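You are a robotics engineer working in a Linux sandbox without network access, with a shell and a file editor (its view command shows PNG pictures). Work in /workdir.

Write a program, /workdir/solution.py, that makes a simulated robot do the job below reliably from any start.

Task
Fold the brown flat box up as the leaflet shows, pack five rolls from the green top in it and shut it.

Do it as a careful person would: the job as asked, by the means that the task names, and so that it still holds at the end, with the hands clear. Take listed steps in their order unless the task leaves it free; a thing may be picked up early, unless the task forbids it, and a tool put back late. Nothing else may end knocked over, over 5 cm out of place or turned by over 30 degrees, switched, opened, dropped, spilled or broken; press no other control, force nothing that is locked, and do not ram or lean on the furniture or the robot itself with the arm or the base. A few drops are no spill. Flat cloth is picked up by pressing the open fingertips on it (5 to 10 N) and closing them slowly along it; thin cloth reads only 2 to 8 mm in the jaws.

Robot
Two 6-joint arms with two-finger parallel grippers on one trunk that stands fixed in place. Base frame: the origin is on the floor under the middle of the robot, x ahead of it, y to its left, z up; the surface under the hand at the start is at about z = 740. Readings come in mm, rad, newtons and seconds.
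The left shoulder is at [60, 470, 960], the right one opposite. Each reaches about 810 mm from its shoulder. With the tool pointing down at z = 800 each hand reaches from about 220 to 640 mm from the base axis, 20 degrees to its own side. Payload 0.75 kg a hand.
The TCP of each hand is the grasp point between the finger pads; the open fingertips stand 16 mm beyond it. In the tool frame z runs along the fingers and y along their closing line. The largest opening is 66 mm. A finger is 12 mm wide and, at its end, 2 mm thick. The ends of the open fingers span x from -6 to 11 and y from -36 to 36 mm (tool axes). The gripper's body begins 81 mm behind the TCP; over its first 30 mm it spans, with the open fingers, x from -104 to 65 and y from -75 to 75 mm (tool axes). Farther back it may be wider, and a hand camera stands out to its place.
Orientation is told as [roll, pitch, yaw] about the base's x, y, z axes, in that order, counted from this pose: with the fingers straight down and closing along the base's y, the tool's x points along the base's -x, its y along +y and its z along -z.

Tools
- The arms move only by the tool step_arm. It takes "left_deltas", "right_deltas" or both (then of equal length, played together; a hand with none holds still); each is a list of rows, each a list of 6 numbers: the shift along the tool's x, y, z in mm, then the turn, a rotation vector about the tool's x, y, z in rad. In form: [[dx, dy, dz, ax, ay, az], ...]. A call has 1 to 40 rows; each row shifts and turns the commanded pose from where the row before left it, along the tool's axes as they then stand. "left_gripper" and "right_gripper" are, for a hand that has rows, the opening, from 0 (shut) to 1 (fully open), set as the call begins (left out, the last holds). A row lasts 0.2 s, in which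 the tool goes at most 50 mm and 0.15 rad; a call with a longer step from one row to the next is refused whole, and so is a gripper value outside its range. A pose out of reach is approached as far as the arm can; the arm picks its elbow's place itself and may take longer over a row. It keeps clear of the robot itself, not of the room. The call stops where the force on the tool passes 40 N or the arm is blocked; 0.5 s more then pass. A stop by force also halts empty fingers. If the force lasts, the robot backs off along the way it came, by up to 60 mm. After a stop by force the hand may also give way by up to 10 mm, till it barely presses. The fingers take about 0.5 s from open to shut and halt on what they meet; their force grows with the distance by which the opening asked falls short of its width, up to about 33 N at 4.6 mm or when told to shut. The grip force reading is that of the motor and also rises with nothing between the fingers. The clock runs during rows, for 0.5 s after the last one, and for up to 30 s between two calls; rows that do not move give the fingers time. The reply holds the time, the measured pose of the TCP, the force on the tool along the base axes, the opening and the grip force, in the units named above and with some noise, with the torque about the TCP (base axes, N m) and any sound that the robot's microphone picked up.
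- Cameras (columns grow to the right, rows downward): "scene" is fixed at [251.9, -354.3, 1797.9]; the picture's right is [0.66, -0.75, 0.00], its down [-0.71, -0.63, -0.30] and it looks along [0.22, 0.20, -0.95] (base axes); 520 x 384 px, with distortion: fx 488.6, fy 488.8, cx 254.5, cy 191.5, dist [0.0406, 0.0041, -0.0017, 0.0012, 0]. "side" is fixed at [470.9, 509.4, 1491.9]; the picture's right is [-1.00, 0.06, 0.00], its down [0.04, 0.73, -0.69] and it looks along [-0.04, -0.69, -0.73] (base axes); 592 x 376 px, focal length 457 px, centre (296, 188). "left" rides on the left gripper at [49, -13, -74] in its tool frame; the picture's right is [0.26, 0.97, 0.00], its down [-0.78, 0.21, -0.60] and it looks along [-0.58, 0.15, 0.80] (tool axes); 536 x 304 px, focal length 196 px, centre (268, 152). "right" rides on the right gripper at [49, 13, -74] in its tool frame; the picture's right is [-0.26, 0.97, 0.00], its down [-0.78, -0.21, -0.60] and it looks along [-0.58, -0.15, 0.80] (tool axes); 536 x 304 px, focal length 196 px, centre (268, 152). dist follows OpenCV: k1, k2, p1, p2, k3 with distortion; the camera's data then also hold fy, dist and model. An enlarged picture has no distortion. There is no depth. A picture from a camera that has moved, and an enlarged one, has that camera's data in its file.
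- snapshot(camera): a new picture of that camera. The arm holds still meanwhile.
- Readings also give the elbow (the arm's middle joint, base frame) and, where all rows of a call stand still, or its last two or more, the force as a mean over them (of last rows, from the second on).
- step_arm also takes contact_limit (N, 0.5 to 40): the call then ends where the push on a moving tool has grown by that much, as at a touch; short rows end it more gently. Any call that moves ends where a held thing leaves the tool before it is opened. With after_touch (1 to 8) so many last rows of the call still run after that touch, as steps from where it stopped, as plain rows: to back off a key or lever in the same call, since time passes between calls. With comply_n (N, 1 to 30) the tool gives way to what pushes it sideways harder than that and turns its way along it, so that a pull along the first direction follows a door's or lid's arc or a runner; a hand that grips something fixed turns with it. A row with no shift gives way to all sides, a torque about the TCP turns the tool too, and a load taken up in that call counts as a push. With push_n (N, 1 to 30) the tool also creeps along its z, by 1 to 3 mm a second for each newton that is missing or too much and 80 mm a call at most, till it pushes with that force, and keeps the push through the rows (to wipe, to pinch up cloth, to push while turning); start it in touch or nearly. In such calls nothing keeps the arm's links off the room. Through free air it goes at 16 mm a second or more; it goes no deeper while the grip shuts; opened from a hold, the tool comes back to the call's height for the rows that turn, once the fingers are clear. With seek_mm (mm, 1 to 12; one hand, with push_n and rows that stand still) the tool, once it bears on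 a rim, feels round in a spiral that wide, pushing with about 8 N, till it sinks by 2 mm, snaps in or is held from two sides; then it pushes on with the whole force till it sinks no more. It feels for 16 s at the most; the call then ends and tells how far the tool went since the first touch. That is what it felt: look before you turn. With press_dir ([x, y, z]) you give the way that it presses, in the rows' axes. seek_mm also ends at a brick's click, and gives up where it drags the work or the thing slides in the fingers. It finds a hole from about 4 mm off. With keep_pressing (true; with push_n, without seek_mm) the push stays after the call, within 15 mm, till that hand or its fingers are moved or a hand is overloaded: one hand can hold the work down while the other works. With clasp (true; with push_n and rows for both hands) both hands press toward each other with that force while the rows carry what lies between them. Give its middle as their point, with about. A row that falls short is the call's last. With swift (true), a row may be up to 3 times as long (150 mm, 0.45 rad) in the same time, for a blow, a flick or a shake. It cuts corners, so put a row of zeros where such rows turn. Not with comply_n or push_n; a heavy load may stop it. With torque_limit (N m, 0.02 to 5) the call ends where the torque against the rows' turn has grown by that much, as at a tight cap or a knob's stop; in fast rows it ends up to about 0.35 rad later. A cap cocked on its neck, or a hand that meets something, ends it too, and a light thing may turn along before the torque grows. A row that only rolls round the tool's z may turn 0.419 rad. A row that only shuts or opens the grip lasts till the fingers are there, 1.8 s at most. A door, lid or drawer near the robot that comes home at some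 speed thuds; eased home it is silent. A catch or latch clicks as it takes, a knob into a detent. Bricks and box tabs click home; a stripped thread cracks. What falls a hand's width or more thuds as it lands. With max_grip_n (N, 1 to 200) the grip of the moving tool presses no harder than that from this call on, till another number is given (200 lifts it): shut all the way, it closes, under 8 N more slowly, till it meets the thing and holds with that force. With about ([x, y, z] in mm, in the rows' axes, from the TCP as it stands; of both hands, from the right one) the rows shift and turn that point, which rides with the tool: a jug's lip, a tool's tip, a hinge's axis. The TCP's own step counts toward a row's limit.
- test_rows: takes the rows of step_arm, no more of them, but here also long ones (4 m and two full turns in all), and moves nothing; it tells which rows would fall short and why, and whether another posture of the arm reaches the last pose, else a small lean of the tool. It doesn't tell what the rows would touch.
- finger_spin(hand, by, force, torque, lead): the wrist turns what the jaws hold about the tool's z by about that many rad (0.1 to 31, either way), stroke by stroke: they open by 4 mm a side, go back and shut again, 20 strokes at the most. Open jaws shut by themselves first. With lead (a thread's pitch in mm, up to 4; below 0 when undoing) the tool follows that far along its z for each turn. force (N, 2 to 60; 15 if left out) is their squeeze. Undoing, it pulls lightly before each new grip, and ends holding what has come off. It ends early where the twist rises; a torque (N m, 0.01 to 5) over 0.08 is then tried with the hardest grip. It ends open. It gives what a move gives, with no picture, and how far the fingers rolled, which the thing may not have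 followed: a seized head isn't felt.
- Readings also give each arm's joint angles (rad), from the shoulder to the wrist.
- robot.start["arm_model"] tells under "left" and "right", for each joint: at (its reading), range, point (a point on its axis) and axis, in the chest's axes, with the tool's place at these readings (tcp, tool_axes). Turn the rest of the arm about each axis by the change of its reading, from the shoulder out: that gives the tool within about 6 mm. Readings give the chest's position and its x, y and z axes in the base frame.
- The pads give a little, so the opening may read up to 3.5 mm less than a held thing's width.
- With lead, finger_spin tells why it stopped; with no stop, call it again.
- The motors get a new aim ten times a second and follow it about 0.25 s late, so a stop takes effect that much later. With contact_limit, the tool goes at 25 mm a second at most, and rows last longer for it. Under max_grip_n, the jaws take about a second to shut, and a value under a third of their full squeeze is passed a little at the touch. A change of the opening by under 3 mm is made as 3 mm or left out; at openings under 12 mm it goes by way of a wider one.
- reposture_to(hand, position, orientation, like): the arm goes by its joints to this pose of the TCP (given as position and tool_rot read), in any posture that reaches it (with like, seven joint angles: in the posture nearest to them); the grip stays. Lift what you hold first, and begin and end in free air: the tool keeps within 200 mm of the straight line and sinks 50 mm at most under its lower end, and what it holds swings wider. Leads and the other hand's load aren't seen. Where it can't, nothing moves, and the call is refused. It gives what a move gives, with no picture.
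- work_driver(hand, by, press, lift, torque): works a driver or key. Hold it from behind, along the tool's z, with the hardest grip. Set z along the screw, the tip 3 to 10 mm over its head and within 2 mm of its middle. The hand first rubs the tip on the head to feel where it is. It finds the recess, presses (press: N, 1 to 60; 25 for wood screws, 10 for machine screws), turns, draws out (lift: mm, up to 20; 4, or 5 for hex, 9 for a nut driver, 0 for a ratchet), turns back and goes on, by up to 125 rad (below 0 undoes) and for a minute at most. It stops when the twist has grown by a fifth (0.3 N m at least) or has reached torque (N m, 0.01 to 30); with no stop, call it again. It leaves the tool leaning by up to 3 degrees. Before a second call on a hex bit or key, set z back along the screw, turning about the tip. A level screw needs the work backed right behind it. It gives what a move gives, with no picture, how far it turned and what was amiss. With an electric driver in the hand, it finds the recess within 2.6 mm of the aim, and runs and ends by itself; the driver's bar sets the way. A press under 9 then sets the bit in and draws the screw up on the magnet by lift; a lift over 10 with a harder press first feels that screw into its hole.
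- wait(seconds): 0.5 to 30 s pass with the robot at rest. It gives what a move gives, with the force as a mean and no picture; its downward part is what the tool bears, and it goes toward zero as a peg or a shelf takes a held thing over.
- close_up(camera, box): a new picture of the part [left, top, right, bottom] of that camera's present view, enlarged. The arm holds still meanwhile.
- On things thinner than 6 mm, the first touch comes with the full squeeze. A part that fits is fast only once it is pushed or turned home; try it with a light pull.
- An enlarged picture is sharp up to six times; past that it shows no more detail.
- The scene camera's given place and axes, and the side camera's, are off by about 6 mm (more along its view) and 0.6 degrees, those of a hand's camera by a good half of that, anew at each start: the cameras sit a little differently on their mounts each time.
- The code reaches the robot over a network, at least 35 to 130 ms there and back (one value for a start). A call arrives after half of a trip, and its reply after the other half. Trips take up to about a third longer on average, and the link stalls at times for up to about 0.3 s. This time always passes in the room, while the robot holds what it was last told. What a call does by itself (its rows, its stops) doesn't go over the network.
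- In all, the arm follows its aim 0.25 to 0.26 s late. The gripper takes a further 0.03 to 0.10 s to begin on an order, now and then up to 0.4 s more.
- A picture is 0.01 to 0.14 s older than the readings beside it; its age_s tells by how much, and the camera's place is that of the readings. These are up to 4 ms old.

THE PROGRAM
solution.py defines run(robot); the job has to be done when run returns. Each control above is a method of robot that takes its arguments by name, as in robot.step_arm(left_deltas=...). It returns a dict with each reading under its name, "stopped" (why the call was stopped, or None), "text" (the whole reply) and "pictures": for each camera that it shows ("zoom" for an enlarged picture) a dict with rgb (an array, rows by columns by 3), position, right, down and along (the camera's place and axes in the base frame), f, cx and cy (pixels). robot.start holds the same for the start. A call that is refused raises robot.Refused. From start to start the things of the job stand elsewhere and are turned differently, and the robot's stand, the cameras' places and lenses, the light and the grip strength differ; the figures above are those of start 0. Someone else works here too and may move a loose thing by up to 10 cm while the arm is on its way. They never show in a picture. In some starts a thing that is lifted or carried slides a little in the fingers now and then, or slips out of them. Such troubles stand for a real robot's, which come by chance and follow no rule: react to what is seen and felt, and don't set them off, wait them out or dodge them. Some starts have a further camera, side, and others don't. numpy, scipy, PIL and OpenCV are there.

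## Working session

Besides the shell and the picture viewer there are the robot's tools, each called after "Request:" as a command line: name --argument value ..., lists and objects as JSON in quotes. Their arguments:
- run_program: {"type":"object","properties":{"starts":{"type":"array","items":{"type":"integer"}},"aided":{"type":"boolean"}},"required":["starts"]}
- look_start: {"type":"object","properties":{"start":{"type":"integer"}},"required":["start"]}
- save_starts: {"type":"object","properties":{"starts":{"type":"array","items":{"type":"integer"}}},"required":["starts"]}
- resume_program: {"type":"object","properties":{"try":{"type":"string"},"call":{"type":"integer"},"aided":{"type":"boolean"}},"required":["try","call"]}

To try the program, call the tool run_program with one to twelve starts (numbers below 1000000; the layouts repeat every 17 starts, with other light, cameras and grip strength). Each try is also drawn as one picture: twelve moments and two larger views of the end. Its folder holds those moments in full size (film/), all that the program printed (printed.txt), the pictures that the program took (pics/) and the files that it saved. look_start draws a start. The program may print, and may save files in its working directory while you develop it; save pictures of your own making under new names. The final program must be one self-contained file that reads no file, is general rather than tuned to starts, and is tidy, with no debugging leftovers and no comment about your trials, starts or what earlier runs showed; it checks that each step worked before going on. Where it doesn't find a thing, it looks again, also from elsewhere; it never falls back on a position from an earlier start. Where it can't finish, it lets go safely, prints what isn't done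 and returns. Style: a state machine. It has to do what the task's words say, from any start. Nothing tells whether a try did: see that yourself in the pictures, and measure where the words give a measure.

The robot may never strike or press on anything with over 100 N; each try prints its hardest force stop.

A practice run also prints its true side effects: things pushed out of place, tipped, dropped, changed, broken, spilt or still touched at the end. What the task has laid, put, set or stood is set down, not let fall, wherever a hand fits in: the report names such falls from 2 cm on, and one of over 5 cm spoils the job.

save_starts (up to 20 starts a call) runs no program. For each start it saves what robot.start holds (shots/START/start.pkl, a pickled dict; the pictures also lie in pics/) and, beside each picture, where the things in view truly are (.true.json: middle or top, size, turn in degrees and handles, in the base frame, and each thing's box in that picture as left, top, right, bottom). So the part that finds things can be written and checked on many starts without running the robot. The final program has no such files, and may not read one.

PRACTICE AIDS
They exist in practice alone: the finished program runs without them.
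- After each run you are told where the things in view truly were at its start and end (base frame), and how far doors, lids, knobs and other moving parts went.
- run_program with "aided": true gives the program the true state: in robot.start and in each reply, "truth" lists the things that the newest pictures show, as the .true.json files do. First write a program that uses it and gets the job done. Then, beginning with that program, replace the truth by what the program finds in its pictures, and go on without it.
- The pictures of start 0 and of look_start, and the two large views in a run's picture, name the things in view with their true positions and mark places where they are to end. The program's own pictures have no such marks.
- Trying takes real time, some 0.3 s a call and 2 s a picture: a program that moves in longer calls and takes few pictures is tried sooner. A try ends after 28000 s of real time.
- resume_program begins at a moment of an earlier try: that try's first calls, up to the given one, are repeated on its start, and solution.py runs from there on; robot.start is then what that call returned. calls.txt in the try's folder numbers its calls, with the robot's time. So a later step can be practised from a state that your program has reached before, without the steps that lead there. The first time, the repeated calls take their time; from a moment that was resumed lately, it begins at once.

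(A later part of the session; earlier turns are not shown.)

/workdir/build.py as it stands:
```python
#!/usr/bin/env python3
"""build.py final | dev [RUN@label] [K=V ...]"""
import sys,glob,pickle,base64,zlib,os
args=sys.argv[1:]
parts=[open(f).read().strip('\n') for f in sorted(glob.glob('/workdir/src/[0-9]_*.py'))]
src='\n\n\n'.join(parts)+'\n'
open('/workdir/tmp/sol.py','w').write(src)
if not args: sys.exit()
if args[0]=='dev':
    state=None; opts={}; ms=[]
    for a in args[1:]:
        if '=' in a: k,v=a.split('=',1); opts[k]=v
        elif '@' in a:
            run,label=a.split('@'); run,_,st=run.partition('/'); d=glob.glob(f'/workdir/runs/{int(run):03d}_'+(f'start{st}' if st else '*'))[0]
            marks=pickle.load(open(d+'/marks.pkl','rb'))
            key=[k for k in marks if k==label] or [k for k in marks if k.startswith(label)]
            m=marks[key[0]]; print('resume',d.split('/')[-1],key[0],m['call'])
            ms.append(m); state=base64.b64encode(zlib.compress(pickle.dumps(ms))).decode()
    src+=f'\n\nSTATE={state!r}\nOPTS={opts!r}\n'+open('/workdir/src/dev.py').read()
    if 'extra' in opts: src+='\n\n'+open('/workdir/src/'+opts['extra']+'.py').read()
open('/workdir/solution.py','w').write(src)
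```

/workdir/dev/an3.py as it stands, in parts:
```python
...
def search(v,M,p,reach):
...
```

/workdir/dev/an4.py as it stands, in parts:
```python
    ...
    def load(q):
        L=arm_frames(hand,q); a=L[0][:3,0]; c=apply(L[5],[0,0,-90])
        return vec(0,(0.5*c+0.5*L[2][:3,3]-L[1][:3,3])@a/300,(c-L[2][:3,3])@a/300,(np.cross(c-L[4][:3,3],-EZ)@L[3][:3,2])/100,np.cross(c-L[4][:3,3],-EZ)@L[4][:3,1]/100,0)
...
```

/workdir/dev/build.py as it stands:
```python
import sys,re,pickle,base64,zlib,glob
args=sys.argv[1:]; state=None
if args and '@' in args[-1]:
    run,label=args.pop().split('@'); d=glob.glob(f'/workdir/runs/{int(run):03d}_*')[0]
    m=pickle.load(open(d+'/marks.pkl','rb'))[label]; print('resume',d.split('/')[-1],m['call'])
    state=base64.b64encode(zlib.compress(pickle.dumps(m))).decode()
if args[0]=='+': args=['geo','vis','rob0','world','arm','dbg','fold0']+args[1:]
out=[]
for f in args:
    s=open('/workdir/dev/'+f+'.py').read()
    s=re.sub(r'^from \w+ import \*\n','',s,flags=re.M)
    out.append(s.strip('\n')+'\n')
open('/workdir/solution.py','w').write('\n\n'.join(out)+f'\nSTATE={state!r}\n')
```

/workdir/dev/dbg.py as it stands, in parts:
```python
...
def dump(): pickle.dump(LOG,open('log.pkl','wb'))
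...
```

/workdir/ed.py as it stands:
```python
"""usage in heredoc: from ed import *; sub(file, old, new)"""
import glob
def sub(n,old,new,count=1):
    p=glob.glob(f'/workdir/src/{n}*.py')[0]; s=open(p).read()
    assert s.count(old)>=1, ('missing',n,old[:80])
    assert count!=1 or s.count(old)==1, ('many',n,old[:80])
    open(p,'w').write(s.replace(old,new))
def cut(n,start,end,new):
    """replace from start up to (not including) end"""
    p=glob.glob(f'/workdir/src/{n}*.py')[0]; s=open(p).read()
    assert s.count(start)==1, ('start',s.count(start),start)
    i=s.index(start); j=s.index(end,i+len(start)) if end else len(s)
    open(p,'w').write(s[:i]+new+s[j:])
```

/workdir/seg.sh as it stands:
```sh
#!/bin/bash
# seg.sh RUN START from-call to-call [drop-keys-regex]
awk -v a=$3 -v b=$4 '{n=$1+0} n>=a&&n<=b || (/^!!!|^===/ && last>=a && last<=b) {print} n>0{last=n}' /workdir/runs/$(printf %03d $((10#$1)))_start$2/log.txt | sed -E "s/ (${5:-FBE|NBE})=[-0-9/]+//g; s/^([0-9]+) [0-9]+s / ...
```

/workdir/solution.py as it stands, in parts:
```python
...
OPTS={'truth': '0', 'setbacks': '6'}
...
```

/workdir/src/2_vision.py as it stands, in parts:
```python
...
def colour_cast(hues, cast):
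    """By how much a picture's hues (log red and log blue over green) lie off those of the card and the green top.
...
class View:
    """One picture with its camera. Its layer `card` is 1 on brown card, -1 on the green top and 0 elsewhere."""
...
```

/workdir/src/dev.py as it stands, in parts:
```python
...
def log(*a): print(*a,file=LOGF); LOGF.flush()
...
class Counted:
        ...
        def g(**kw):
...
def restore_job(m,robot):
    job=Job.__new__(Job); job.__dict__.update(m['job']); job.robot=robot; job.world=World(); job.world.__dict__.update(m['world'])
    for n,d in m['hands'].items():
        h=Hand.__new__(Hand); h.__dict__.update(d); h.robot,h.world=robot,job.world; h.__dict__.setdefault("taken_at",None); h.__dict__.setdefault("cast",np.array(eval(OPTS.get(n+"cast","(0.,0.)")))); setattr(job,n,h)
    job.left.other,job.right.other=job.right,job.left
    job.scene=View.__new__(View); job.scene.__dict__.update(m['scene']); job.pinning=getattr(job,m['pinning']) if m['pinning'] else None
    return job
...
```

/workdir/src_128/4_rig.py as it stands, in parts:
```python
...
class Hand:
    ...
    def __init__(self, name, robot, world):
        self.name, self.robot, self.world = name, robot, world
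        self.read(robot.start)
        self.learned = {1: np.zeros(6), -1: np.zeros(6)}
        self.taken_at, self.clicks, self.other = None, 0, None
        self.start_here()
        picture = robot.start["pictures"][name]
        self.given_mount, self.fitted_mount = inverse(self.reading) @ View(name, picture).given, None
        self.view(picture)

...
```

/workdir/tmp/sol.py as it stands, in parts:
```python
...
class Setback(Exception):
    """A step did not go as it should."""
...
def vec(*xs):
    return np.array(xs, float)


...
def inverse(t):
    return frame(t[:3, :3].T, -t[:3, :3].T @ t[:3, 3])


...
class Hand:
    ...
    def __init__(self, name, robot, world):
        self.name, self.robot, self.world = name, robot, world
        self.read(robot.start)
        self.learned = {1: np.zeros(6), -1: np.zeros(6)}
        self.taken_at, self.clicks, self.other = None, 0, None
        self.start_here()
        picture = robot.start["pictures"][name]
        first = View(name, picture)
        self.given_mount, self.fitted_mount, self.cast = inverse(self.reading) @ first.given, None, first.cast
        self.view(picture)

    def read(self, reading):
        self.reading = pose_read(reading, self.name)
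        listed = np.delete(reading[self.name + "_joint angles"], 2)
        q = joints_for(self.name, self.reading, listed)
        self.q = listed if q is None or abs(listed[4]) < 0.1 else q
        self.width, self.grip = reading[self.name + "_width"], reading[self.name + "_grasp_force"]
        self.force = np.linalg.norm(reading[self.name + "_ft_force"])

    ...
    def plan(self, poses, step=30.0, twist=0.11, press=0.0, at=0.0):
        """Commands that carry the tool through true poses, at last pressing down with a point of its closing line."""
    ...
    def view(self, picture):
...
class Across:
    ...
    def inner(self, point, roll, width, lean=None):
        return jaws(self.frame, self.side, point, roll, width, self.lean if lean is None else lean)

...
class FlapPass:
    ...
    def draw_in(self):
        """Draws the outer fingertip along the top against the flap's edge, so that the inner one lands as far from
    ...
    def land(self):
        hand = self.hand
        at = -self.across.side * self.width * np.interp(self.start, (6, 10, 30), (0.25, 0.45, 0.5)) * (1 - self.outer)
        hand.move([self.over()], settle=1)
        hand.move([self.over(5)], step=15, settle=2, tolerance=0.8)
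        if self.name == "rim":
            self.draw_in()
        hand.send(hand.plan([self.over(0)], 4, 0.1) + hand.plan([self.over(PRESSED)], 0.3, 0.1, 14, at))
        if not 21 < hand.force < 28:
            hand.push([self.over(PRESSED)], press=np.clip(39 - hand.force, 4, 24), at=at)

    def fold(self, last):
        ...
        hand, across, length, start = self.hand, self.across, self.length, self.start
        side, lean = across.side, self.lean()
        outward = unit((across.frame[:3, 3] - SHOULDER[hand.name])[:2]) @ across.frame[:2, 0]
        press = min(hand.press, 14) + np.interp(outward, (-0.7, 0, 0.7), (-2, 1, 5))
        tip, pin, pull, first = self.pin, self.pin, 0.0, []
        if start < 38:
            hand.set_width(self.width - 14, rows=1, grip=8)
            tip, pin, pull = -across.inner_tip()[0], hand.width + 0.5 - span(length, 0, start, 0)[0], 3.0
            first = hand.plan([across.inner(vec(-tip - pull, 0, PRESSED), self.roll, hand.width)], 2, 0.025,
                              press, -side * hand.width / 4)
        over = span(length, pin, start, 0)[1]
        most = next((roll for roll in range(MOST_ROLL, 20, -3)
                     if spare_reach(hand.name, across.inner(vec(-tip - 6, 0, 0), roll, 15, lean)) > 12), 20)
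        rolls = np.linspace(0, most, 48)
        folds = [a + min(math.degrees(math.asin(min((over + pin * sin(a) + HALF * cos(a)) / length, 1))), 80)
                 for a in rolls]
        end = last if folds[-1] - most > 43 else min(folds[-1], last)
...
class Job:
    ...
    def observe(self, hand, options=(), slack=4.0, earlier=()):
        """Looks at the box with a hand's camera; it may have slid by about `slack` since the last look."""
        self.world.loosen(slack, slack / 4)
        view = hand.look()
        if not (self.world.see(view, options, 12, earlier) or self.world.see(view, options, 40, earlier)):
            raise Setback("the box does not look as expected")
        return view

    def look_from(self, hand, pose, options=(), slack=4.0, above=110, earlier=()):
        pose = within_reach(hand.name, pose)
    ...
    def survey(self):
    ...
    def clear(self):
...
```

```bash
cd /workdir && python3 - <<'E'
from ed import *
sub(4,'''        first = View(name, picture)
        self.given_mount, self.fitted_mount, self.cast = inverse(self.reading) @ first.given, None, first.cast
''','''        self.given_mount, self.fitted_mount = inverse(self.reading) @ View(name, picture).given, None
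''')
sub(4,"self.taken_at, self.clicks, self.other = None, 0, None","self.taken_at, self.clicks, self.other, self.cast = None, 0, None, None")
sub(6,'''            raise Setback("the box does not look as expected")
        return view''','''            raise Setback("the box does not look as expected")
        if hand.cast is None:
            hand.cast = view.cast
        return view''')
s=open('src/dev.py').read()
s=s.replace('h.__dict__.setdefault("cast",np.array(eval(OPTS.get(n+"cast","(0.,0.)"))));','h.__dict__.setdefault("cast",None);')
open('src/dev.py','w').write(s)
E
./build.py; python3 - <<'E'
from lk import *
np.set_printoptions(precision=3)
res=pickle.load(open('tmp/hues.pkl','rb')); seen=set(); worst=[]
for name,out in res.items():
    if name[4:] in seen: continue
    seen.add(name[4:])
    for cam,l in out.items():
        if len(l)<3: continue
        h0=l[0] if cam=='scene' else l[1][2].astype(np.float32)
        s=colour_cast(h0,None)
        c2=np.array([colour_cast(h.astype(np.float32),s) for n,ok,h in l[1:]]); m=np.median(c2,0); dev=np.linalg.norm(c2-m,axis=1)
        sh=[np.linalg.norm(colour_cast(h0-m+d,None)-d) for d in ((-0.2,0.13),(0.17,-0.13),(0.12,0.15),(-0.12,-0.15))]
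        worst.append(dev.max())
        if dev.max()>0.04 or np.linalg.norm(s-m)>0.03 or max(sh)>0.04: print(name,cam,m,'seed',s-m,'dev',np.sort(dev)[-3:],'shifted',np.array(sh))
print(len(worst),np.percentile(worst,[50,90,99]))
E
grep -nE "SETBACK|MARK" runs/136_start252/log.txt | head -12; ./seg.sh 136 252 60 150 | cut -c1-150
```

```text
127_start232 left [0.043 0.02 ] seed [-0.026 -0.023] dev [0.03  0.033 0.035] shifted [0.035 0.035 0.035 0.035]
136_start253 right [-0.007 -0.011] seed [-0.001  0.005] dev [0.036 0.037 0.041] shifted [0.005 0.005 0.005 0.005]
152 [0.017 0.027 0.035]
2:=== MARK survey.0 real 0
19:=== MARK clear.16 real 18
57:=== MARK near_side.61 real 47
261:!!! SETBACK near_side the near side does not stay up fold_flap:1484 <- near_side:1833
267:=== MARK near_side.269 real 211
479:!!! SETBACK near_side the near side does not stay up fold_flap:1484 <- near_side:1833
485:=== MARK near_side.485 real 374
566:=== MARK far_side.565 real 435
670:=== MARK lip.668 real 515
730:=== MARK back_ears.727 real 564
778:=== MARK front_ears.774 real 608
816:=== MARK front_wall.811 real 653
60 list_rolls L14 tip 49,392,221 miss -2,3,1 w66 g0 F-2,2,2 |  box 433 -153 -2 
=== MARK near_side.61 real 47
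62 park L14 tip -162,579,244 miss -1,-1,0 w66 g0 F10,-3,3 |  box 433 -153 -2 
63 measure_flap R14 tip -153,-49,195 miss 4,1,4 w66 g0 F-6,-8,-4 |  box 433 -153 -2 
64 SEE right measure_flap ok clash 0.01 0.4s box 432 -158 -2.7 err [-1.4 -5.  -0.7] NS=-0/0
65 measure_flap R8 tip -55,-58,114 miss -4,2,3 w66 g0 F-9,-8,1 |  box 433 -153 -2 
66 SEE right measure_flap ok clash 0.02 1.0s box 432 -158 -2.5 err [-1.3 -4.8 -0.5] NS=-0/0
67 fold_flap R6 tip -130,1,31 miss 2,1,1 w66 g0 F1,2,5 |  box 433 -153 -2 
68 SEE right fold_flap ok clash 0.04 0.1s box 431 -157 -2.5 err [-1.9 -4.2 -0.5] 
69 land R1 tip -130,0,30 miss 2,0,-0 w66 g0 F2,2,5 |  box 433 -153 -2 
70 land R1 tip -132,-0,28 miss -0,-0,-2 w66 g0 F6,9,-5 |  box 433 -153 -2 
71 land R2 tip -133,-1,5 miss -1,-1,0 w66 g0 F1,-1,4 |  box 433 -153 -2 
72 land R1 tip -131,3,5 miss 0,3,0 w66 g0 F-5,-7,5 |  box 433 -153 -2 
73 land R1 tip -133,1,5 miss -1,1,0 w66 g0 F5,9,-8 |  box 433 -153 -2 
74 land R4 tip -133,1,1 miss -1,1,1 w66 g0 F2,3,28 |  box 433 -153 -2 
75 land R1 tip -133,1,1 miss -1,1,1 w66 g0 F-4,-5,24 |  box 433 -153 -2 
76 fold R1 tip -133,1,1 miss -2,1,1 w65 g6 F-1,-2,26 |  box 432 -153 -2 
77 fold R11 tip -129,0,10 miss -2,0,1 w58 g0 F-11,-11,18 |  box 432 -153 -2 
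78 fold R9 tip -124,1,17 miss -2,1,-0 w57 g0 F-15,-8,20 |  box 433 -152 -2 
79 fold R6 tip -116,1,21 miss -1,1,-2 w52 g0 F-17,-7,19 |  box 434 -152 -2 
80 fold R1 tip -118,0,22 miss 1,0,-1 w54 g0 F12,12,-1 |  box 433 -155 -3 
81 fold R3 tip -124,1,19 miss 1,1,2 w63 g0 F8,7,2 |  box 436 -155 -4 
82 fold R3 tip -128,1,11 miss 2,1,2 w64 g0 F8,8,-1 |  box 436 -155 -4 
83 fold R5 tip -125,4,75 miss 4,4,-1 w64 g0 F1,-0,-7 |  box 435 -155 -3 
84 measure_flap R8 tip -156,-51,190 miss 0,-1,-1 w64 g0 F8,10,-2 |  box 435 -155 -3 
85 SEE right measure_flap ok clash 0.01 0.4s box 434 -160 -3.8 err [-1.2 -5.1 -0.8] NS=5/0
86 measure_flap R8 tip -50,-54,111 miss 2,6,0 w64 g0 F-9,-6,1 |  box 435 -155 -3 
87 SEE right measure_flap ok clash 0.02 0.5s box 434 -160 -3.7 err [-1.2 -5.3 -0.7] NS=-0/0
88 fold_flap R6 tip -132,2,32 miss -0,2,3 w64 g0 F1,1,4 |  box 435 -155 -3 
89 SEE right fold_flap ok clash 0.03 0.1s box 433 -160 -3.7 err [-1.7 -4.8 -0.7] 
90 land R1 tip -131,1,32 miss 1,1,2 w64 g0 F0,0,5 |  box 435 -155 -3 
91 land R1 tip -132,1,30 miss 0,1,0 w64 g0 F-5,-9,2 |  box 435 -155 -3 
92 land R2 tip -132,2,6 miss -0,2,1 w64 g0 F1,1,5 |  box 435 -155 -3 
93 land R1 tip -133,1,4 miss -1,1,-1 w64 g0 F1,2,5 |  box 435 -155 -3 
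94 land R1 tip -133,0,3 miss -1,0,-1 w64 g0 F-4,-8,4 |  box 435 -155 -3 
95 land R4 tip -132,0,2 miss -0,0,2 w64 g0 F-3,-8,23 |  box 435 -155 -3 
96 fold R1 tip -135,0,1 miss -3,0,2 w57 g7 F-8,-10,31 |  box 433 -155 -3 
97 fold R11 tip -131,0,9 miss -2,0,1 w50 g0 F-8,-7,17 |  box 433 -155 -3 
98 fold R9 tip -128,0,15 miss -3,0,-0 w49 g0 F-14,-7,19 |  box 433 -155 -3 
99 fold R6 tip -123,0,20 miss -3,0,-1 w48 g0 F-17,-5,22 |  box 434 -155 -3 
100 fold R1 tip -123,0,21 miss 2,0,-0 w50 g0 F11,10,2 |  box 434 -156 -4 
101 fold R3 tip -128,1,17 miss 2,1,2 w56 g0 F7,7,2 |  box 436 -157 -5 
102 fold R3 tip -131,1,10 miss 2,1,2 w57 g0 F6,7,1 |  box 436 -157 -5 
103 fold R5 tip -132,1,73 miss 2,1,-2 w57 g0 F-1,0,-7 |  box 436 -158 -4 
104 measure_flap R8 tip -155,-50,192 miss 2,-0,1 w66 g0 F8,10,-1 |  box 436 -158 -4 
105 SEE right measure_flap ok clash 0.01 0.4s box 434 -163 -4.7 err [-2.2 -4.9 -0.7] NS=5/0
106 measure_flap R8 tip -52,-59,110 miss -1,1,-1 w66 g0 F-2,-1,3 |  box 436 -158 -4 
107 SEE right measure_flap ok clash 0.02 0.5s box 434 -163 -4.6 err [-1.6 -5.1 -0.6] NS=1/0
108 fold_flap R6 tip -131,1,30 miss 1,1,1 w66 g0 F2,1,6 |  box 436 -158 -4 
109 SEE right fold_flap ok clash 0.02 0.1s box 434 -163 -4.7 err [-2.1 -4.5 -0.7] 
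110 land R1 tip -129,1,29 miss 2,1,0 w66 g0 F-1,-3,5 |  box 436 -158 -4 
111 land R1 tip -131,2,29 miss 1,2,-0 w66 g0 F6,8,-5 |  box 436 -158 -4 
112 land R2 tip -134,-1,5 miss -2,-1,1 w66 g0 F1,2,5 |  box 436 -158 -4 
113 land R1 tip -134,-1,3 miss -2,-1,-1 w66 g0 F-5,-9,5 |  box 436 -158 -4 
114 land R1 tip -132,0,4 miss -0,0,-1 w66 g0 F-6,-9,3 |  box 436 -158 -4 
115 land R4 tip -131,2,2 miss 1,2,3 w66 g0 F0,-3,24 |  box 436 -158 -4 
116 fold R1 tip -137,2,1 miss -5,2,2 w54 g4 F-8,-6,28 |  box 436 -158 -4 
117 fold R12 tip -135,1,9 miss -3,1,1 w47 g0 F-12,-7,21 |  box 434 -157 -4 
118 fold R9 tip -129,1,14 miss -1,1,-1 w47 g0 F-15,-4,22 |  box 437 -158 -4 
119 fold R6 tip -120,0,19 miss 2,0,-2 w46 g0 F-16,-6,25 |  box 440 -159 -4 
120 fold R1 tip -121,0,20 miss 1,0,-0 w48 g0 F-11,-9,13 |  box 440 -159 -4 
121 fold R4 tip -127,0,16 miss -0,0,2 w54 g0 F7,8,2 |  box 440 -159 -4 
122 fold R3 tip -130,1,9 miss -1,1,2 w54 g0 F8,9,-0 |  box 441 -159 -4 
123 fold R5 tip -131,-0,71 miss -2,-0,-3 w55 g0 F0,-1,-8 |  box 440 -159 -4 
124 measure_flap R8 tip -157,-52,189 miss -0,-2,-2 w66 g0 F7,9,-1 |  box 440 -159 -4 
125 SEE right measure_flap ok clash 0.02 0.3s box 438 -165 -4.4 err [-1.8 -5.7 -0.4] NS=2/0
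126 measure_flap R8 tip -51,-59,110 miss 1,1,-2 w66 g0 F-9,-6,3 |  box 440 -159 -4 
127 SEE right measure_flap ok clash 0.02 0.5s box 438 -164 -4.3 err [-1.8 -5.4 -0.3] NS=-0/0
128 fold_flap R6 tip -132,2,31 miss -0,2,2 w66 g0 F1,1,4 |  box 440 -159 -4 
129 SEE right fold_flap ok clash 0.02 0.1s box 438 -164 -4.3 err [-1.9 -4.8 -0.3] 
130 land R1 tip -130,2,30 miss 1,2,1 w66 g0 F-4,-9,3 |  box 440 -159 -4 
131 land R1 tip -131,2,30 miss 1,2,1 w66 g0 F6,9,-6 |  box 440 -159 -4 
132 land R2 tip -133,0,5 miss -1,0,1 w66 g0 F1,2,6 |  box 440 -159 -4 
133 land R1 tip -132,1,3 miss -1,1,-1 w66 g0 F-6,-9,5 |  box 440 -159 -4 
134 land R1 tip -130,0,4 miss 1,0,-1 w66 g0 F0,2,-8 |  box 440 -159 -4 
135 land R4 tip -129,1,2 miss 2,1,4 w66 g0 F-3,-3,24 |  box 440 -159 -4 
136 fold R1 tip -135,1,1 miss -4,1,3 w54 g4 F-9,-8,29 |  box 440 -159 -4 
137 fold R12 tip -136,1,9 miss -5,1,1 w47 g0 F-12,-5,17 |  box 440 -159 -4 
138 fold R9 tip -129,1,14 miss -3,1,-0 w46 g0 F-15,-6,20 |  box 444 -159 -4 
139 fold R6 tip -123,1,19 miss -3,1,-1 w46 g0 F-18,-6,24 |  box 445 -159 -4 
140 fold R1 tip -125,1,20 miss -0,1,0 w48 g0 F12,10,-0 |  box 444 -162 -5 
141 fold R3 tip -132,1,17 miss -2,1,3 w54 g0 F8,9,0 |  box 444 -162 -6 
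142 fold R3 tip -135,0,9 miss -1,0,2 w54 g0 F6,7,1 |  box 444 -162 -6 
143 fold R5 tip -134,1,73 miss -1,1,-1 w54 g0 F-1,-0,-8 |  box 444 -163 -5 
144 measure_flap R8 tip -157,-51,192 miss -0,-1,0 w66 g0 F8,10,-2 |  box 444 -163 -5 
145 SEE right measure_flap ok clash 0.01 0.6s box 442 -168 -5.6 err [-2.4 -5.3 -0.6] NS=5/0
146 measure_flap R8 tip -53,-58,109 miss -1,2,-2 w66 g0 F-8,-7,1 |  box 444 -163 -5 
147 SEE right measure_flap ok clash 0.01 0.6s box 442 -169 -5.6 err [-2.1 -5.6 -0.6] NS=-0/0
148 fold_flap R6 tip -132,2,30 miss 0,2,1 w66 g0 F2,2,5 |  box 444 -163 -5 
149 SEE right fold_flap ok clash 0.02 0.2s box 442 -168 -5.6 err [-2.4 -5.1 -0.6] 
150 land R1 tip -132,1,28 miss 0,1,-1 w66 g0 F-5,-10,3 |  box 444 -163 -5 
```

```bash
cd /workdir && ./seg.sh 136 252 0 16 | grep SEE;  ./seg.sh 136 252 150 565 | grep -E "land R4|fold R1 .* g[1-9]|NS=[1-9][0-9]|!!!|===|drag|locate" | cut -c1-130; tail -1 runs/136_start252/log.txt; python3 lk.py 136/252:68,149
```

```text
3 SEE scene locate ok clash 0.01 0.2s box 426 -147 -1.8 err [-6.6  6.4  0.2] 
5 SEE right calibrate ok clash 0.01 0.1s box 430 -157 -1.8 err [-2.8 -3.7  0.2] 
7 SEE right calibrate ok clash 0.02 0.1s box 430 -155 -2.0 err [-2.6 -1.6 -0. ] 
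9 SEE right calibrate ok clash 0.02 0.1s box 430 -155 -2.0 err [-2.9 -1.5 -0. ] 
12 SEE left calibrate ok clash 0.01 0.2s box 433 -156 -2.4 err [-0.4 -3.3 -0.4] 
14 SEE left calibrate ok clash 0.01 0.3s box 433 -157 -2.5 err [ 0.  -3.6 -0.5] 
16 SEE left calibrate ok clash 0.02 0.1s box 433 -157 -2.4 err [ 0.1 -3.6 -0.4] 
155 land R4 tip -132,-2,2 miss -1,-2,3 w66 g0 F1,1,37 |  box 444 -163 -5 
157 fold R1 tip -138,-2,1 miss -6,-2,3 w54 g5 F-11,-9,28 |  box 444 -163 -5 
176 land R4 tip -130,1,2 miss 1,1,4 w66 g0 F-0,0,24 |  box 449 -163 -6 
177 fold R1 tip -136,1,1 miss -4,1,2 w53 g3 F-9,-7,28 |  box 449 -163 -6 
195 land R4 tip -131,2,2 miss 0,2,4 w65 g0 F-0,1,25 |  box 457 -167 -6 
196 fold R1 tip -137,1,1 miss -5,1,3 w54 g2 F-2,2,30 |  box 457 -167 -6 
215 land R4 tip -132,2,2 miss 0,2,3 w65 g0 F4,6,26 |  box 466 -171 -7 
216 fold R1 tip -138,2,1 miss -6,2,3 w53 g2 F-3,0,29 |  box 466 -171 -7 
235 land R4 tip -132,1,2 miss 0,1,3 w66 g0 F-3,-5,24 |  box 474 -174 -7 
236 fold R1 tip -137,1,1 miss -6,1,3 w54 g6 F-10,-7,29 |  box 474 -174 -7 
255 land R4 tip -131,0,2 miss 1,0,3 w65 g0 F4,4,30 |  box 481 -178 -7 
257 fold R1 tip -136,0,1 miss -4,0,3 w54 g3 F-6,-3,26 |  box 481 -178 -7 
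!!! SETBACK near_side the near side does not stay up fold_flap <- near_side:1833
268 SEE scene locate ok clash 0.01 0.2s box 484 -185 -8.0 err [-2.3 -5.6 -0. ] 
=== MARK near_side.269 real 211
270 drag_blank R14 tip -1,-39,70 miss -1,1,0 w66 g0 F3,2,4 |  box 486 -179 -8 
271 SEE right drag_blank ok clash 0.03 0.1s box 481 -185 -7.5 err [-5.4 -6.3  0.5] NS=6/0
272 drag_blank R4 tip -1,-38,11 miss -1,2,1 w66 g0 F3,2,4 |  box 486 -179 -8 
273 drag_blank R15 tip -55,-43,70 miss 1,4,-0 w66 g0 F1,-0,-8 |  box 437 -180 -7 
275 SEE scene locate ok clash 0.01 0.2s box 435 -186 -6.8 err [-2.3 -5.6  0.2] 
287 land R4 tip -133,-0,1 miss -1,-0,2 w65 g0 F2,3,23 |  box 437 -180 -7 
288 fold R1 tip -135,-1,1 miss -3,-1,2 w61 g6 F1,3,26 |  box 435 -180 -7 
307 land R4 tip -131,2,2 miss 1,2,3 w66 g0 F0,1,24 |  box 439 -180 -6 
308 fold R1 tip -135,2,1 miss -3,2,2 w57 g7 F-5,-1,26 |  box 437 -180 -6 
327 land R4 tip -131,2,2 miss 1,2,3 w66 g0 F1,-0,28 |  box 440 -183 -7 
329 fold R1 tip -136,2,1 miss -5,2,2 w54 g4 F-11,-10,27 |  box 440 -183 -7 
348 land R4 tip -132,1,2 miss 0,1,4 w65 g0 F1,4,28 |  box 443 -186 -7 
350 fold R1 tip -137,0,1 miss -6,0,3 w54 g3 F-8,-3,25 |  box 443 -186 -7 
369 land R4 tip -132,1,2 miss 0,1,4 w65 g0 F5,5,34 |  box 453 -189 -8 
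371 fold R1 tip -137,1,1 miss -5,1,3 w54 g3 F-7,-5,26 |  box 453 -189 -8 
389 land R4 tip -132,-0,2 miss -0,-0,4 w66 g0 F-2,-5,31 |  box 459 -191 -8 
391 fold R1 tip -137,0,1 miss -5,0,3 w55 g5 F-10,-9,28 |  box 459 -191 -8 
410 land R4 tip -133,0,2 miss -1,0,3 w66 g0 F3,5,30 |  box 466 -194 -8 
412 fold R1 tip -138,0,1 miss -7,0,3 w54 g4 F-6,1,30 |  box 466 -194 -8 
431 land R4 tip -130,0,2 miss 2,0,4 w66 g0 F-3,-6,20 |  box 475 -197 -9 
432 fold R1 tip -137,0,1 miss -5,0,3 w53 g3 F-9,-6,25 |  box 475 -197 -9 
451 land R4 tip -130,1,2 miss 2,1,4 w66 g0 F-5,-10,24 |  box 484 -199 -9 
452 fold R1 tip -135,1,1 miss -4,1,3 w54 g4 F-5,-2,32 |  box 484 -199 -9 
471 land R4 tip -131,1,2 miss 1,1,3 w66 g0 F-4,-8,26 |  box 493 -205 -10 
473 fold R1 tip -137,1,1 miss -5,1,2 w53 g5 F-10,-7,34 |  box 493 -205 -10 
!!! SETBACK near_side the near side does not stay up fold_flap <- near_side:1833
484 SEE scene locate ok clash 0.01 0.1s box 496 -214 -10.7 err [-3.3 -5.7  0.3] 
=== MARK near_side.485 real 374
486 drag_blank R14 tip 1,-42,70 miss 1,-2,0 w66 g0 F1,0,4 |  box 499 -208 -11 
487 SEE right drag_blank ok clash 0.05 0.1s box 493 -215 -10.2 err [-6.2 -6.7  0.8] NS=7/0
488 drag_blank R4 tip -1,-41,10 miss -1,-1,0 w66 g0 F2,1,4 |  box 499 -208 -11 
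489 drag_blank R16 tip -64,-49,71 miss 3,2,1 w66 g0 F0,1,-7 |  box 445 -206 -9 
491 SEE scene locate ok clash 0.01 0.1s box 442 -212 -9.2 err [-3.4 -6.  -0.2] 
503 land R4 tip -132,1,1 miss -0,1,2 w65 g0 F2,-0,23 |  box 445 -206 -9 
504 fold R1 tip -133,1,1 miss -2,1,2 w55 g6 F-4,-5,22 |  box 443 -206 -9 
505 fold R11 tip -132,1,10 miss -4,1,1 w54 g8 F-10,-5,16 | NS=18 box 443 -206 -9 
506 fold R9 tip -127,1,16 miss -3,1,1 w54 g5 F-16,-6,25 | NS=34 box 445 -204 -8 
507 fold R6 tip -120,1,22 miss -2,1,1 w52 g6 F-19,-6,30 | NS=49 box 447 -203 -7 
508 fold R1 tip -117,1,22 miss 3,1,1 w48 g0 F-7,-4,2 | NS=20 box 451 -205 -7 [held thing]
510 fold R1 tip -116,1,21 miss 3,1,0 w47 g0 F7,9,15 | NS=20 box 451 -205 -7 
511 fold R3 tip -124,1,17 miss 1,1,2 w55 g0 F5,8,10 | NS=20 box 451 -205 -7 
512 fold R3 tip -127,0,9 miss 1,0,2 w55 g0 F4,7,10 | NS=20 box 451 -205 -7 
513 fold R5 tip -130,-6,66 miss -2,-6,-8 w56 g0 F-1,-0,-8 | NS=20 box 450 -206 -7 
514 measure_flap R8 tip -154,-53,185 miss 3,-3,-6 w66 g0 F7,10,-2 | NS=20 box 450 -206 -7 
515 SEE right measure_flap ok clash 0.01 0.3s box 447 -212 -7.5 err [-2.6 -6.  -0.5] NS=19/20
516 measure_flap R8 tip -56,-63,104 miss -4,-3,-7 w66 g0 F-8,-6,3 | NS=20 box 450 -206 -7 
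517 SEE right measure_flap ok clash 0.03 0.5s box 447 -212 -7.5 err [-2.9 -5.8 -0.5] NS=19/20
518 fold_flap R6 tip -130,-4,27 miss -2,-4,-6 w66 g0 F2,2,5 | NS=20 box 450 -206 -7 
520 land R1 tip -129,-2,27 miss -2,-2,-6 w66 g0 F-6,-8,2 | NS=20 box 450 -206 -7 
521 land R1 tip -128,-2,29 miss -1,-2,-4 w66 g0 F0,0,-8 | NS=20 box 450 -206 -7 
522 land R2 tip -128,-1,3 miss -0,-1,-4 w66 g0 F2,1,7 | NS=20 box 450 -206 -7 
523 land R1 tip -127,-1,3 miss 0,-1,-4 w66 g0 F6,9,-3 | NS=20 box 451 -206 -7 
524 land R1 tip -128,-1,3 miss -1,-1,-3 w66 g0 F6,10,-5 | NS=20 box 450 -206 -7 
525 land R4 tip -128,-1,2 miss -0,-1,1 w66 g0 F2,1,31 | NS=20 box 450 -206 -7 
526 land R1 tip -128,-1,2 miss -0,-1,1 w66 g0 F3,1,25 | NS=20 box 450 -206 -7 
527 fold R1 tip -125,-1,2 miss 2,-1,1 w59 g7 F4,-0,20 | NS=20 box 450 -205 -7 
528 fold R12 tip -122,-1,10 miss -3,-1,1 w57 g6 F-13,-9,21 | NS=40 box 450 -205 -7 
529 fold R6 tip -116,1,17 miss -2,1,2 w54 g6 F-15,-5,22 | NS=59 box 452 -204 -7 
530 fold R6 tip -111,1,21 miss -4,1,1 w46 g1 F4,0,3 | NS=68 box 461 -206 -7 [held thing]
532 fold R1 tip -111,1,20 miss -3,1,0 w46 g0 F-18,-7,24 | NS=68 box 461 -206 -7 
533 fold R1 tip -111,1,21 miss 1,1,1 w46 g1 F9,9,6 | NS=67 box 461 -206 -7 
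534 fold R4 tip -118,0,16 miss 2,0,2 w56 g0 F7,7,7 | NS=35 box 463 -206 -7 
535 fold R4 tip -122,-0,7 miss 2,-0,2 w60 g0 F7,7,4 | NS=35 box 464 -206 -7 
536 fold R5 tip -124,-2,68 miss 0,-2,-4 w60 g0 F1,-1,-8 | NS=35 box 463 -207 -7 
537 measure_flap R8 tip -156,-52,189 miss 1,-2,-3 w66 g0 F8,9,-1 | NS=35 box 463 -207 -7 
538 SEE right measure_flap ok clash 0.01 0.7s box 460 -213 -7.2 err [-3.1 -5.7 -0.2] NS=35/35
539 measure_flap R8 tip -52,-60,108 miss -1,0,-4 w66 g0 F-8,-6,1 | NS=35 box 463 -207 -7 
540 SEE right measure_flap ok clash 0.02 0.4s box 460 -213 -7.2 err [-3.  -6.  -0.2] NS=33/35
541 fold_flap R5 tip -121,-1,44 miss 0,-1,-1 w66 g0 F3,1,4 | NS=35 box 463 -207 -7 
543 land R1 tip -120,-1,43 miss 0,-1,-3 w66 g0 F-7,-9,2 | NS=35 box 463 -207 -7 
544 land R1 tip -120,-0,45 miss 1,-0,-1 w66 g0 F-2,-4,-6 | NS=35 box 463 -207 -7 
545 land R3 tip -122,-1,6 miss -1,-1,-1 w66 g0 F1,1,5 | NS=35 box 463 -207 -7 
546 land R1 tip -122,-2,4 miss -1,-2,-3 w66 g0 F-6,-8,3 | NS=35 box 463 -207 -7 
547 land R1 tip -121,0,6 miss -1,0,-1 w66 g0 F-2,-3,-5 | NS=35 box 463 -207 -7 
548 land R4 tip -120,1,3 miss 1,1,1 w66 g0 F3,4,26 | NS=35 box 463 -207 -7 
549 fold R1 tip -117,1,3 miss 3,1,1 w60 g5 F4,3,22 | NS=38 box 462 -206 -7 
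550 fold R9 tip -113,1,8 miss -2,1,1 w51 g0 F-12,-6,21 | NS=62 box 462 -206 -7 
551 fold R6 tip -107,0,11 miss -2,0,-1 w43 g0 F-16,-4,22 | NS=82 box 463 -207 -7 
552 fold R6 tip -99,-0,14 miss -1,-0,-1 w37 g0 F-19,-4,24 | NS=99 box 465 -207 -7 
553 fold R4 tip -94,-0,14 miss -1,-0,1 w30 g0 F-21,-7,28 | NS=112 box 467 -208 -7 
554 fold R3 tip -89,-1,8 miss -1,-1,1 w14 g0 F-19,-8,24 | NS=131 box 466 -209 -7 
555 fold R3 tip -86,-1,7 miss -1,-1,3 w11 g13 F-8,-2,23 | NFE=-9 NS=139 box 468 -209 -6 
556 fold R1 tip -86,-1,7 miss -1,-1,3 w11 g13 F-3,-1,16 | NFE=-11 NS=140 box 468 -209 -6 
557 fold R1 tip -87,-1,10 miss 1,-1,3 w18 g0 F12,8,2 | NS=127 box 469 -209 -7 
558 fold R2 tip -88,0,15 miss 5,0,2 w34 g0 F14,11,3 | NS=108 box 474 -209 -7 
559 fold R2 tip -95,-0,18 miss 5,-0,3 w46 g0 F13,10,2 | NS=87 box 474 -209 -7 
560 fold R3 tip -100,-0,14 miss 5,-0,2 w52 g0 F11,8,3 | NS=75 box 474 -209 -7 
561 fold R5 tip -108,-1,72 miss -3,-1,-8 w52 g0 F-1,-1,-7 | NS=75 box 473 -209 -7 
562 measure_flap R8 tip -156,-49,188 miss 1,1,-4 w66 g0 F9,9,1 | NS=75 box 473 -209 -7 
563 SEE right measure_flap ok clash 0.01 0.4s box 467 -215 -7.2 err [-5.8 -6.2 -0.2] NS=83/75
564 measure_flap R8 tip -54,-59,110 miss -2,1,-1 w66 g0 F-9,-6,2 | NS=75 box 473 -209 -7 
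565 SEE right measure_flap ok clash 0.02 0.5s box 468 -215 -7.3 err [-4.7 -6.  -0.3] NS=76/75
=== MARK far_side.565 real 435
END real 1087 offsets [ 1.  -0.  -0.1 -0.5 -1.3  0.1] [ 0.8  0.3 -0.  -3.3  0.8 -0.4]
```

View /workdir/tmp/m.png

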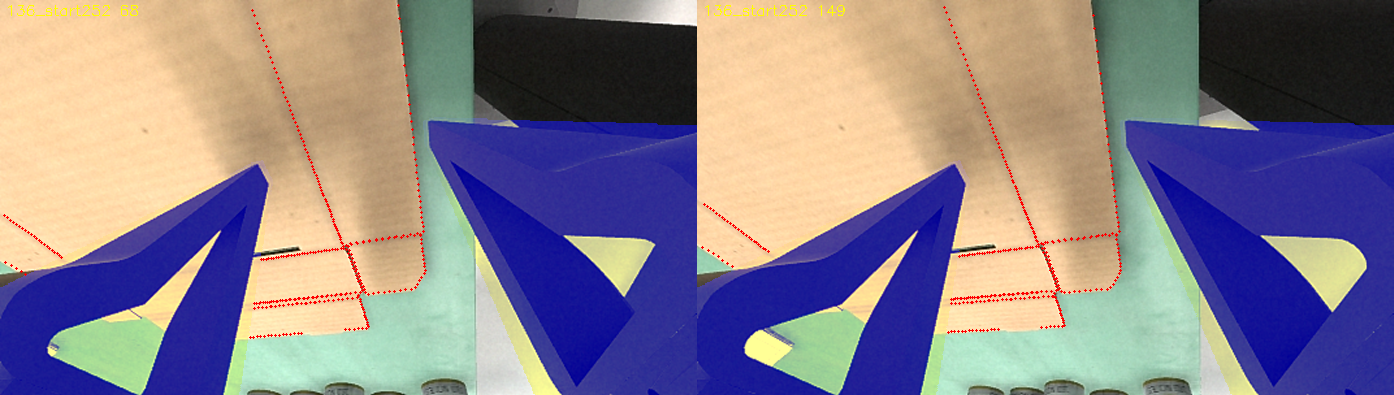

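```bash
cd /workdir && cat > tmp/flat.py <<'E'
import glob,re,sys,collections
rows=[]
for r in sorted(glob.glob('/workdir/runs/1[1-9]*')):
    L=open(r+'/log.txt').read().split('\n') if glob.glob(r+'/log.txt') else []
    if not any('MARK survey.0' in l for l in L[:3]): continue
    state=None; k=collections.Counter()
    def P(l):
        m=re.search(r'tip (-?\d+),(-?\d+),(-?\d+) miss (-?\d+),(-?\d+),(-?\d+) w(\d+) g(-?\d+) F(-?\d+),(-?\d+),(-?\d+)',l); return list(map(int,m.groups())) if m else None
    def F(l): return dict((a,int(b)) for a,b in re.findall(r'(\w+)=(-?\d+)',l.split('|')[1]))
    for i,l in enumerate(L):
        if 'MARK' in l: state=l.split()[2].split('.')[0]; k.clear()
        if ' fold:' in l and ' land:' in L[i-1] and '|' in l:
            a,b=P(L[i-1]),P(l)
            if state=='near_side': n,ax,s,cr='NS',0,-1,106.5
            elif state=='far_side': n,ax,s,cr='FS',0,1,106.5
            elif state=='lip': n,ax,s,cr='rim',1,1,134.5
            elif a[1]<-280: n,ax,s,cr='tuck',1,-1,288.2
            elif a[0]<0: n,ax,s,cr='NW',0,-1,102.2
            else: n,ax,s,cr='FW',0,1,102.2
            if F(L[i-1]).get(n,0)>5: continue
            j=i
            while 'measure_flap' not in L[j] and 'SETBACK' not in L[j] and j<len(L)-1: j+=1
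            top=max(F(x).get(n,0) for x in L[i:j] if '|' in x)
            i0=s*a[ax]-a[6]/2-cr; i1=s*b[ax]-b[6]/2-cr; o0=i0+a[6]; o1=i1+b[6]
            bx=lambda l:list(map(int,re.search(r'box (-?\d+) (-?\d+)',l).groups())) if 'box' in l else [0,0]
            rows.append((r[-12:],n,k[n],i0,i1,o0-o1,a[6],b[6],b[7],a[10],s*(bx(l)[ax]-bx(L[i-1])[ax]),top)); k[n]+=1
for n in ('NS','FS','NW','FW','tuck','rim'):
    R=[x for x in rows if x[1]==n]
    print(n,'by pass',[(p,sum(x[-1]>15 for x in R if x[2]==p),sum(1 for x in R if x[2]==p)) for p in range(10) if any(x[2]==p for x in R)])
import pickle; pickle.dump(rows,open('/workdir/tmp/flat.pkl','wb'))
bad={(x[0],x[1]) for x in rows if x[-1]<=15 and x[1]!='rim'}
for x in rows:
    if (x[0],x[1]) in bad and x[2]<4: print('%s %s p%d in %.0f>%.0f outer moved %.0f w%d>%d g%d F%d box %d -> %d'%x)
E
python3 tmp/flat.py
```

```text
NS by pass [(0, 45, 60), (1, 12, 15), (2, 0, 2), (3, 0, 2), (4, 0, 2), (5, 0, 2), (6, 0, 2), (7, 0, 2), (8, 0, 2), (9, 0, 2)]
FS by pass [(0, 57, 57), (1, 3, 3)]
NW by pass [(0, 39, 49), (1, 8, 10), (2, 0, 1), (3, 0, 1), (4, 1, 1)]
FW by pass [(0, 47, 48), (1, 3, 3)]
tuck by pass [(0, 42, 48), (1, 5, 7), (2, 1, 2), (3, 0, 1), (4, 1, 1)]
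rim by pass [(0, 37, 57), (1, 15, 21), (2, 6, 6)]
115_start183 NS p0 in -6>-4 outer moved 0 w66>64 g5 F22 box 1 -> 0
115_start183 NS p1 in -6>-4 outer moved 4 w65>58 g9 F25 box 2 -> 51
115_start201 NS p0 in -8>-5 outer moved -0 w66>63 g6 F25 box 2 -> 0
115_start201 NS p1 in -7>-6 outer moved 5 w65>59 g7 F22 box 2 -> 53
115_start201 NW p0 in -12>-10 outer moved 0 w62>60 g5 F24 box 0 -> 1
115_start201 NW p1 in -12>-9 outer moved 3 w62>56 g9 F26 box 2 -> 62
115_start202 NS p0 in -6>-6 outer moved 1 w66>64 g5 F22 box 1 -> 0
115_start202 NS p1 in -9>-8 outer moved 0 w65>64 g5 F22 box 1 -> 36
115_start214 NW p0 in -12>-10 outer moved 0 w62>60 g6 F28 box 1 -> 1
115_start214 NW p1 in -12>-10 outer moved 0 w62>60 g5 F27 box 0 -> 1
115_start214 NW p2 in -12>-9 outer moved -0 w62>59 g6 F25 box 2 -> 1
115_start214 NW p3 in -12>-12 outer moved 0 w62>61 g7 F28 box 1 -> 1
115_start218 NS p0 in -6>-5 outer moved 2 w66>63 g6 F25 box 1 -> 1
115_start218 NS p1 in -7>-6 outer moved -0 w65>64 g6 F24 box 1 -> 52
116_start178 NS p0 in -8>-6 outer moved 0 w66>64 g5 F25 box 1 -> 2
116_start178 NS p1 in -8>-6 outer moved 1 w64>60 g6 F24 box 2 -> 57
116_start183 NS p0 in -6>-4 outer moved 0 w66>64 g5 F26 box 2 -> 0
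116_start183 NS p1 in -10>-8 outer moved 2 w66>62 g9 F23 box 2 -> 53
116_start218 NS p0 in -8>-4 outer moved -0 w66>63 g6 F26 box 2 -> 1
116_start218 NS p1 in -8>-7 outer moved 2 w66>63 g6 F26 box 1 -> 55
117_start173 tuck p0 in -12>-12 outer moved 0 w62>61 g7 F26 box 0 -> 0
117_start173 tuck p1 in -12>-6 outer moved 0 w62>56 g6 F27 box 5 -> 40
117_start182 NW p0 in -12>-11 outer moved 0 w61>60 g6 F24 box 0 -> 1
117_start182 NW p1 in -14>-10 outer moved 0 w62>57 g6 F25 box 1 -> 62
117_start203 FW p0 in -12>-9 outer moved 4 w63>56 g8 F24 box 2 -> 3
117_start203 FW p1 in -13>-12 outer moved 1 w62>60 g5 F23 box 1 -> 59
117_start204 tuck p0 in -12>-11 outer moved 0 w63>62 g7 F27 box 1 -> 1
117_start204 tuck p1 in -12>-9 outer moved 1 w62>58 g5 F26 box 3 -> 1
117_start204 tuck p2 in -13>-4 outer moved 1 w62>52 g6 F18 box 2 -> 56
117_start218 NS p0 in -8>-6 outer moved 0 w66>64 g5 F27 box 1 -> 0
117_start218 NS p1 in -5>1 outer moved 0 w63>57 g6 F24 box 4 -> 50
117_start218 NW p0 in -12>-10 outer moved 0 w62>59 g5 F24 box 1 -> 1
117_start218 NW p1 in -13>-7 outer moved 0 w62>56 g7 F24 box 1 -> 60
123_start223 NW p0 in -11>-11 outer moved 0 w62>61 g6 F25 box 1 -> 0
123_start223 NW p1 in -12>-5 outer moved 1 w61>53 g5 F21 box 1 -> 55
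123_start225 NW p0 in -12>-12 outer moved 0 w62>61 g6 F26 box 1 -> 2
123_start225 NW p1 in -15>-11 outer moved 0 w62>58 g7 F26 box 0 -> 63
123_start227 tuck p0 in -12>-12 outer moved 6 w62>56 g7 F21 box 1 -> 0
123_start227 tuck p1 in -13>-12 outer moved 4 w62>57 g7 F22 box 1 -> 59
123_start228 tuck p0 in -12>-11 outer moved 6 w63>56 g7 F25 box 1 -> 0
123_start228 tuck p1 in -12>-12 outer moved 4 w62>57 g7 F25 box 0 -> 59
127_start231 tuck p0 in -12>-11 outer moved 6 w63>56 g7 F25 box 0 -> 4
127_start231 tuck p1 in -12>-9 outer moved 3 w62>56 g6 F24 box 3 -> 63
127_start232 NW p0 in -12>-10 outer moved 0 w62>60 g6 F30 box 1 -> 1
127_start232 NW p1 in -11>-9 outer moved 2 w61>57 g5 F25 box 1 -> 62
127_start234 NW p0 in -11>-9 outer moved 0 w61>59 g7 F25 box 2 -> 0
127_start234 NW p1 in -11>-5 outer moved 2 w61>53 g5 F24 box 2 -> 56
127_start236 NS p0 in -8>-6 outer moved 0 w66>64 g5 F26 box 2 -> 0
127_start236 NS p1 in -8>1 outer moved 0 w66>57 g5 F24 box 2 -> 47
127_start243 NS p0 in -8>-6 outer moved 0 w66>64 g7 F33 box 1 -> 1
127_start243 NS p1 in -6>-2 outer moved 0 w64>60 g6 F25 box 1 -> 1
127_start243 NS p0 in -8>-6 outer moved 0 w66>64 g7 F33 box 1 -> 1
127_start243 NS p1 in -8>-2 outer moved 0 w64>58 g7 F28 box 1 -> 53
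136_start245 tuck p0 in -11>-10 outer moved 5 w62>56 g8 F21 box 1 -> 1
136_start245 tuck p1 in -13>-11 outer moved 0 w62>60 g5 F24 box 1 -> 1
136_start245 tuck p2 in -11>-7 outer moved 0 w62>57 g6 F23 box 4 -> 2
136_start245 tuck p3 in -11>1 outer moved 0 w62>50 g6 F26 box 1 -> 3
136_start247 NS p0 in -6>-2 outer moved 0 w66>62 g6 F28 box 3 -> 0
136_start247 NS p1 in -10>1 outer moved 0 w66>55 g7 F26 box 2 -> 51
136_start250 NW p0 in -12>-11 outer moved -1 w61>61 g7 F28 box 0 -> 0
136_start250 NW p1 in -12>-8 outer moved -0 w61>58 g5 F30 box 1 -> 1
136_start250 NW p0 in -12>-12 outer moved 0 w62>61 g6 F25 box 1 -> 62
136_start251 NS p0 in -8>-2 outer moved 0 w66>60 g6 F26 box 1 -> 0
136_start251 NS p1 in -10>0 outer moved 0 w66>56 g7 F25 box 2 -> 48
136_start252 NS p0 in -6>-6 outer moved 0 w66>65 g6 F24 box 1 -> 0
136_start252 NS p1 in -6>0 outer moved 0 w64>57 g7 F23 box 2 -> 0
136_start252 NS p2 in -8>4 outer moved 0 w66>54 g4 F24 box 0 -> 0
136_start252 NS p3 in -10>2 outer moved 0 w66>54 g4 F24 box 0 -> 0
136_start252 NS p0 in -6>-2 outer moved 0 w65>61 g6 F23 box 2 -> 0
136_start252 NS p1 in -8>0 outer moved 0 w66>57 g7 F24 box 2 -> 0
136_start252 NS p2 in -8>2 outer moved 1 w66>54 g4 F23 box 0 -> 0
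136_start252 NS p3 in -7>4 outer moved 0 w65>54 g3 F25 box 0 -> 0
136_start252 NS p0 in -7>-1 outer moved 4 w65>55 g6 F23 box 2 -> 49
136_start252 NW p0 in -12>-9 outer moved 0 w61>58 g6 F25 box 1 -> 1
136_start252 NW p1 in -12>-6 outer moved 0 w62>55 g6 F27 box 1 -> 55
```

```bash
cd /workdir && python3 - <<'E'
from ed import *
sub(5,'''        if self.name == "rim":
            self.draw_in()''','''        if self.name == "rim" or self.outer:
            self.draw_in()''')
sub(5,'''            first = hand.plan([across.inner(vec(-tip - pull''','''            self.slid = start < 6 and pin < 4
            first = hand.plan([across.inner(vec(-tip - pull''')
E
./build.py dev 136/252@near_side.61 truth=0 setbacks=0 stop=far_side; grep MARK runs/136_start245/log.txt | tr '\n' ' '
```

```text
resume 136_start252 near_side.61 61
=== MARK survey.0 real 0 === MARK clear.16 real 17 === MARK near_side.47 real 38 === MARK far_side.145 real 131 === MARK lip.244 real 218 === MARK back_ears.294 real 266 === MARK front_ears.339 real 318 === MARK front_wall.375 real 363 === MARK lip_over.384 real 377 === MARK lock.427 real 413 === MARK lid_flaps.441 real 426 === MARK to_rolls.746 real 682 === MARK back_wall.757 real 690 === MARK pack.775 real 718 === MARK shut.858 real 772 === MARK check.890 real 831 
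```

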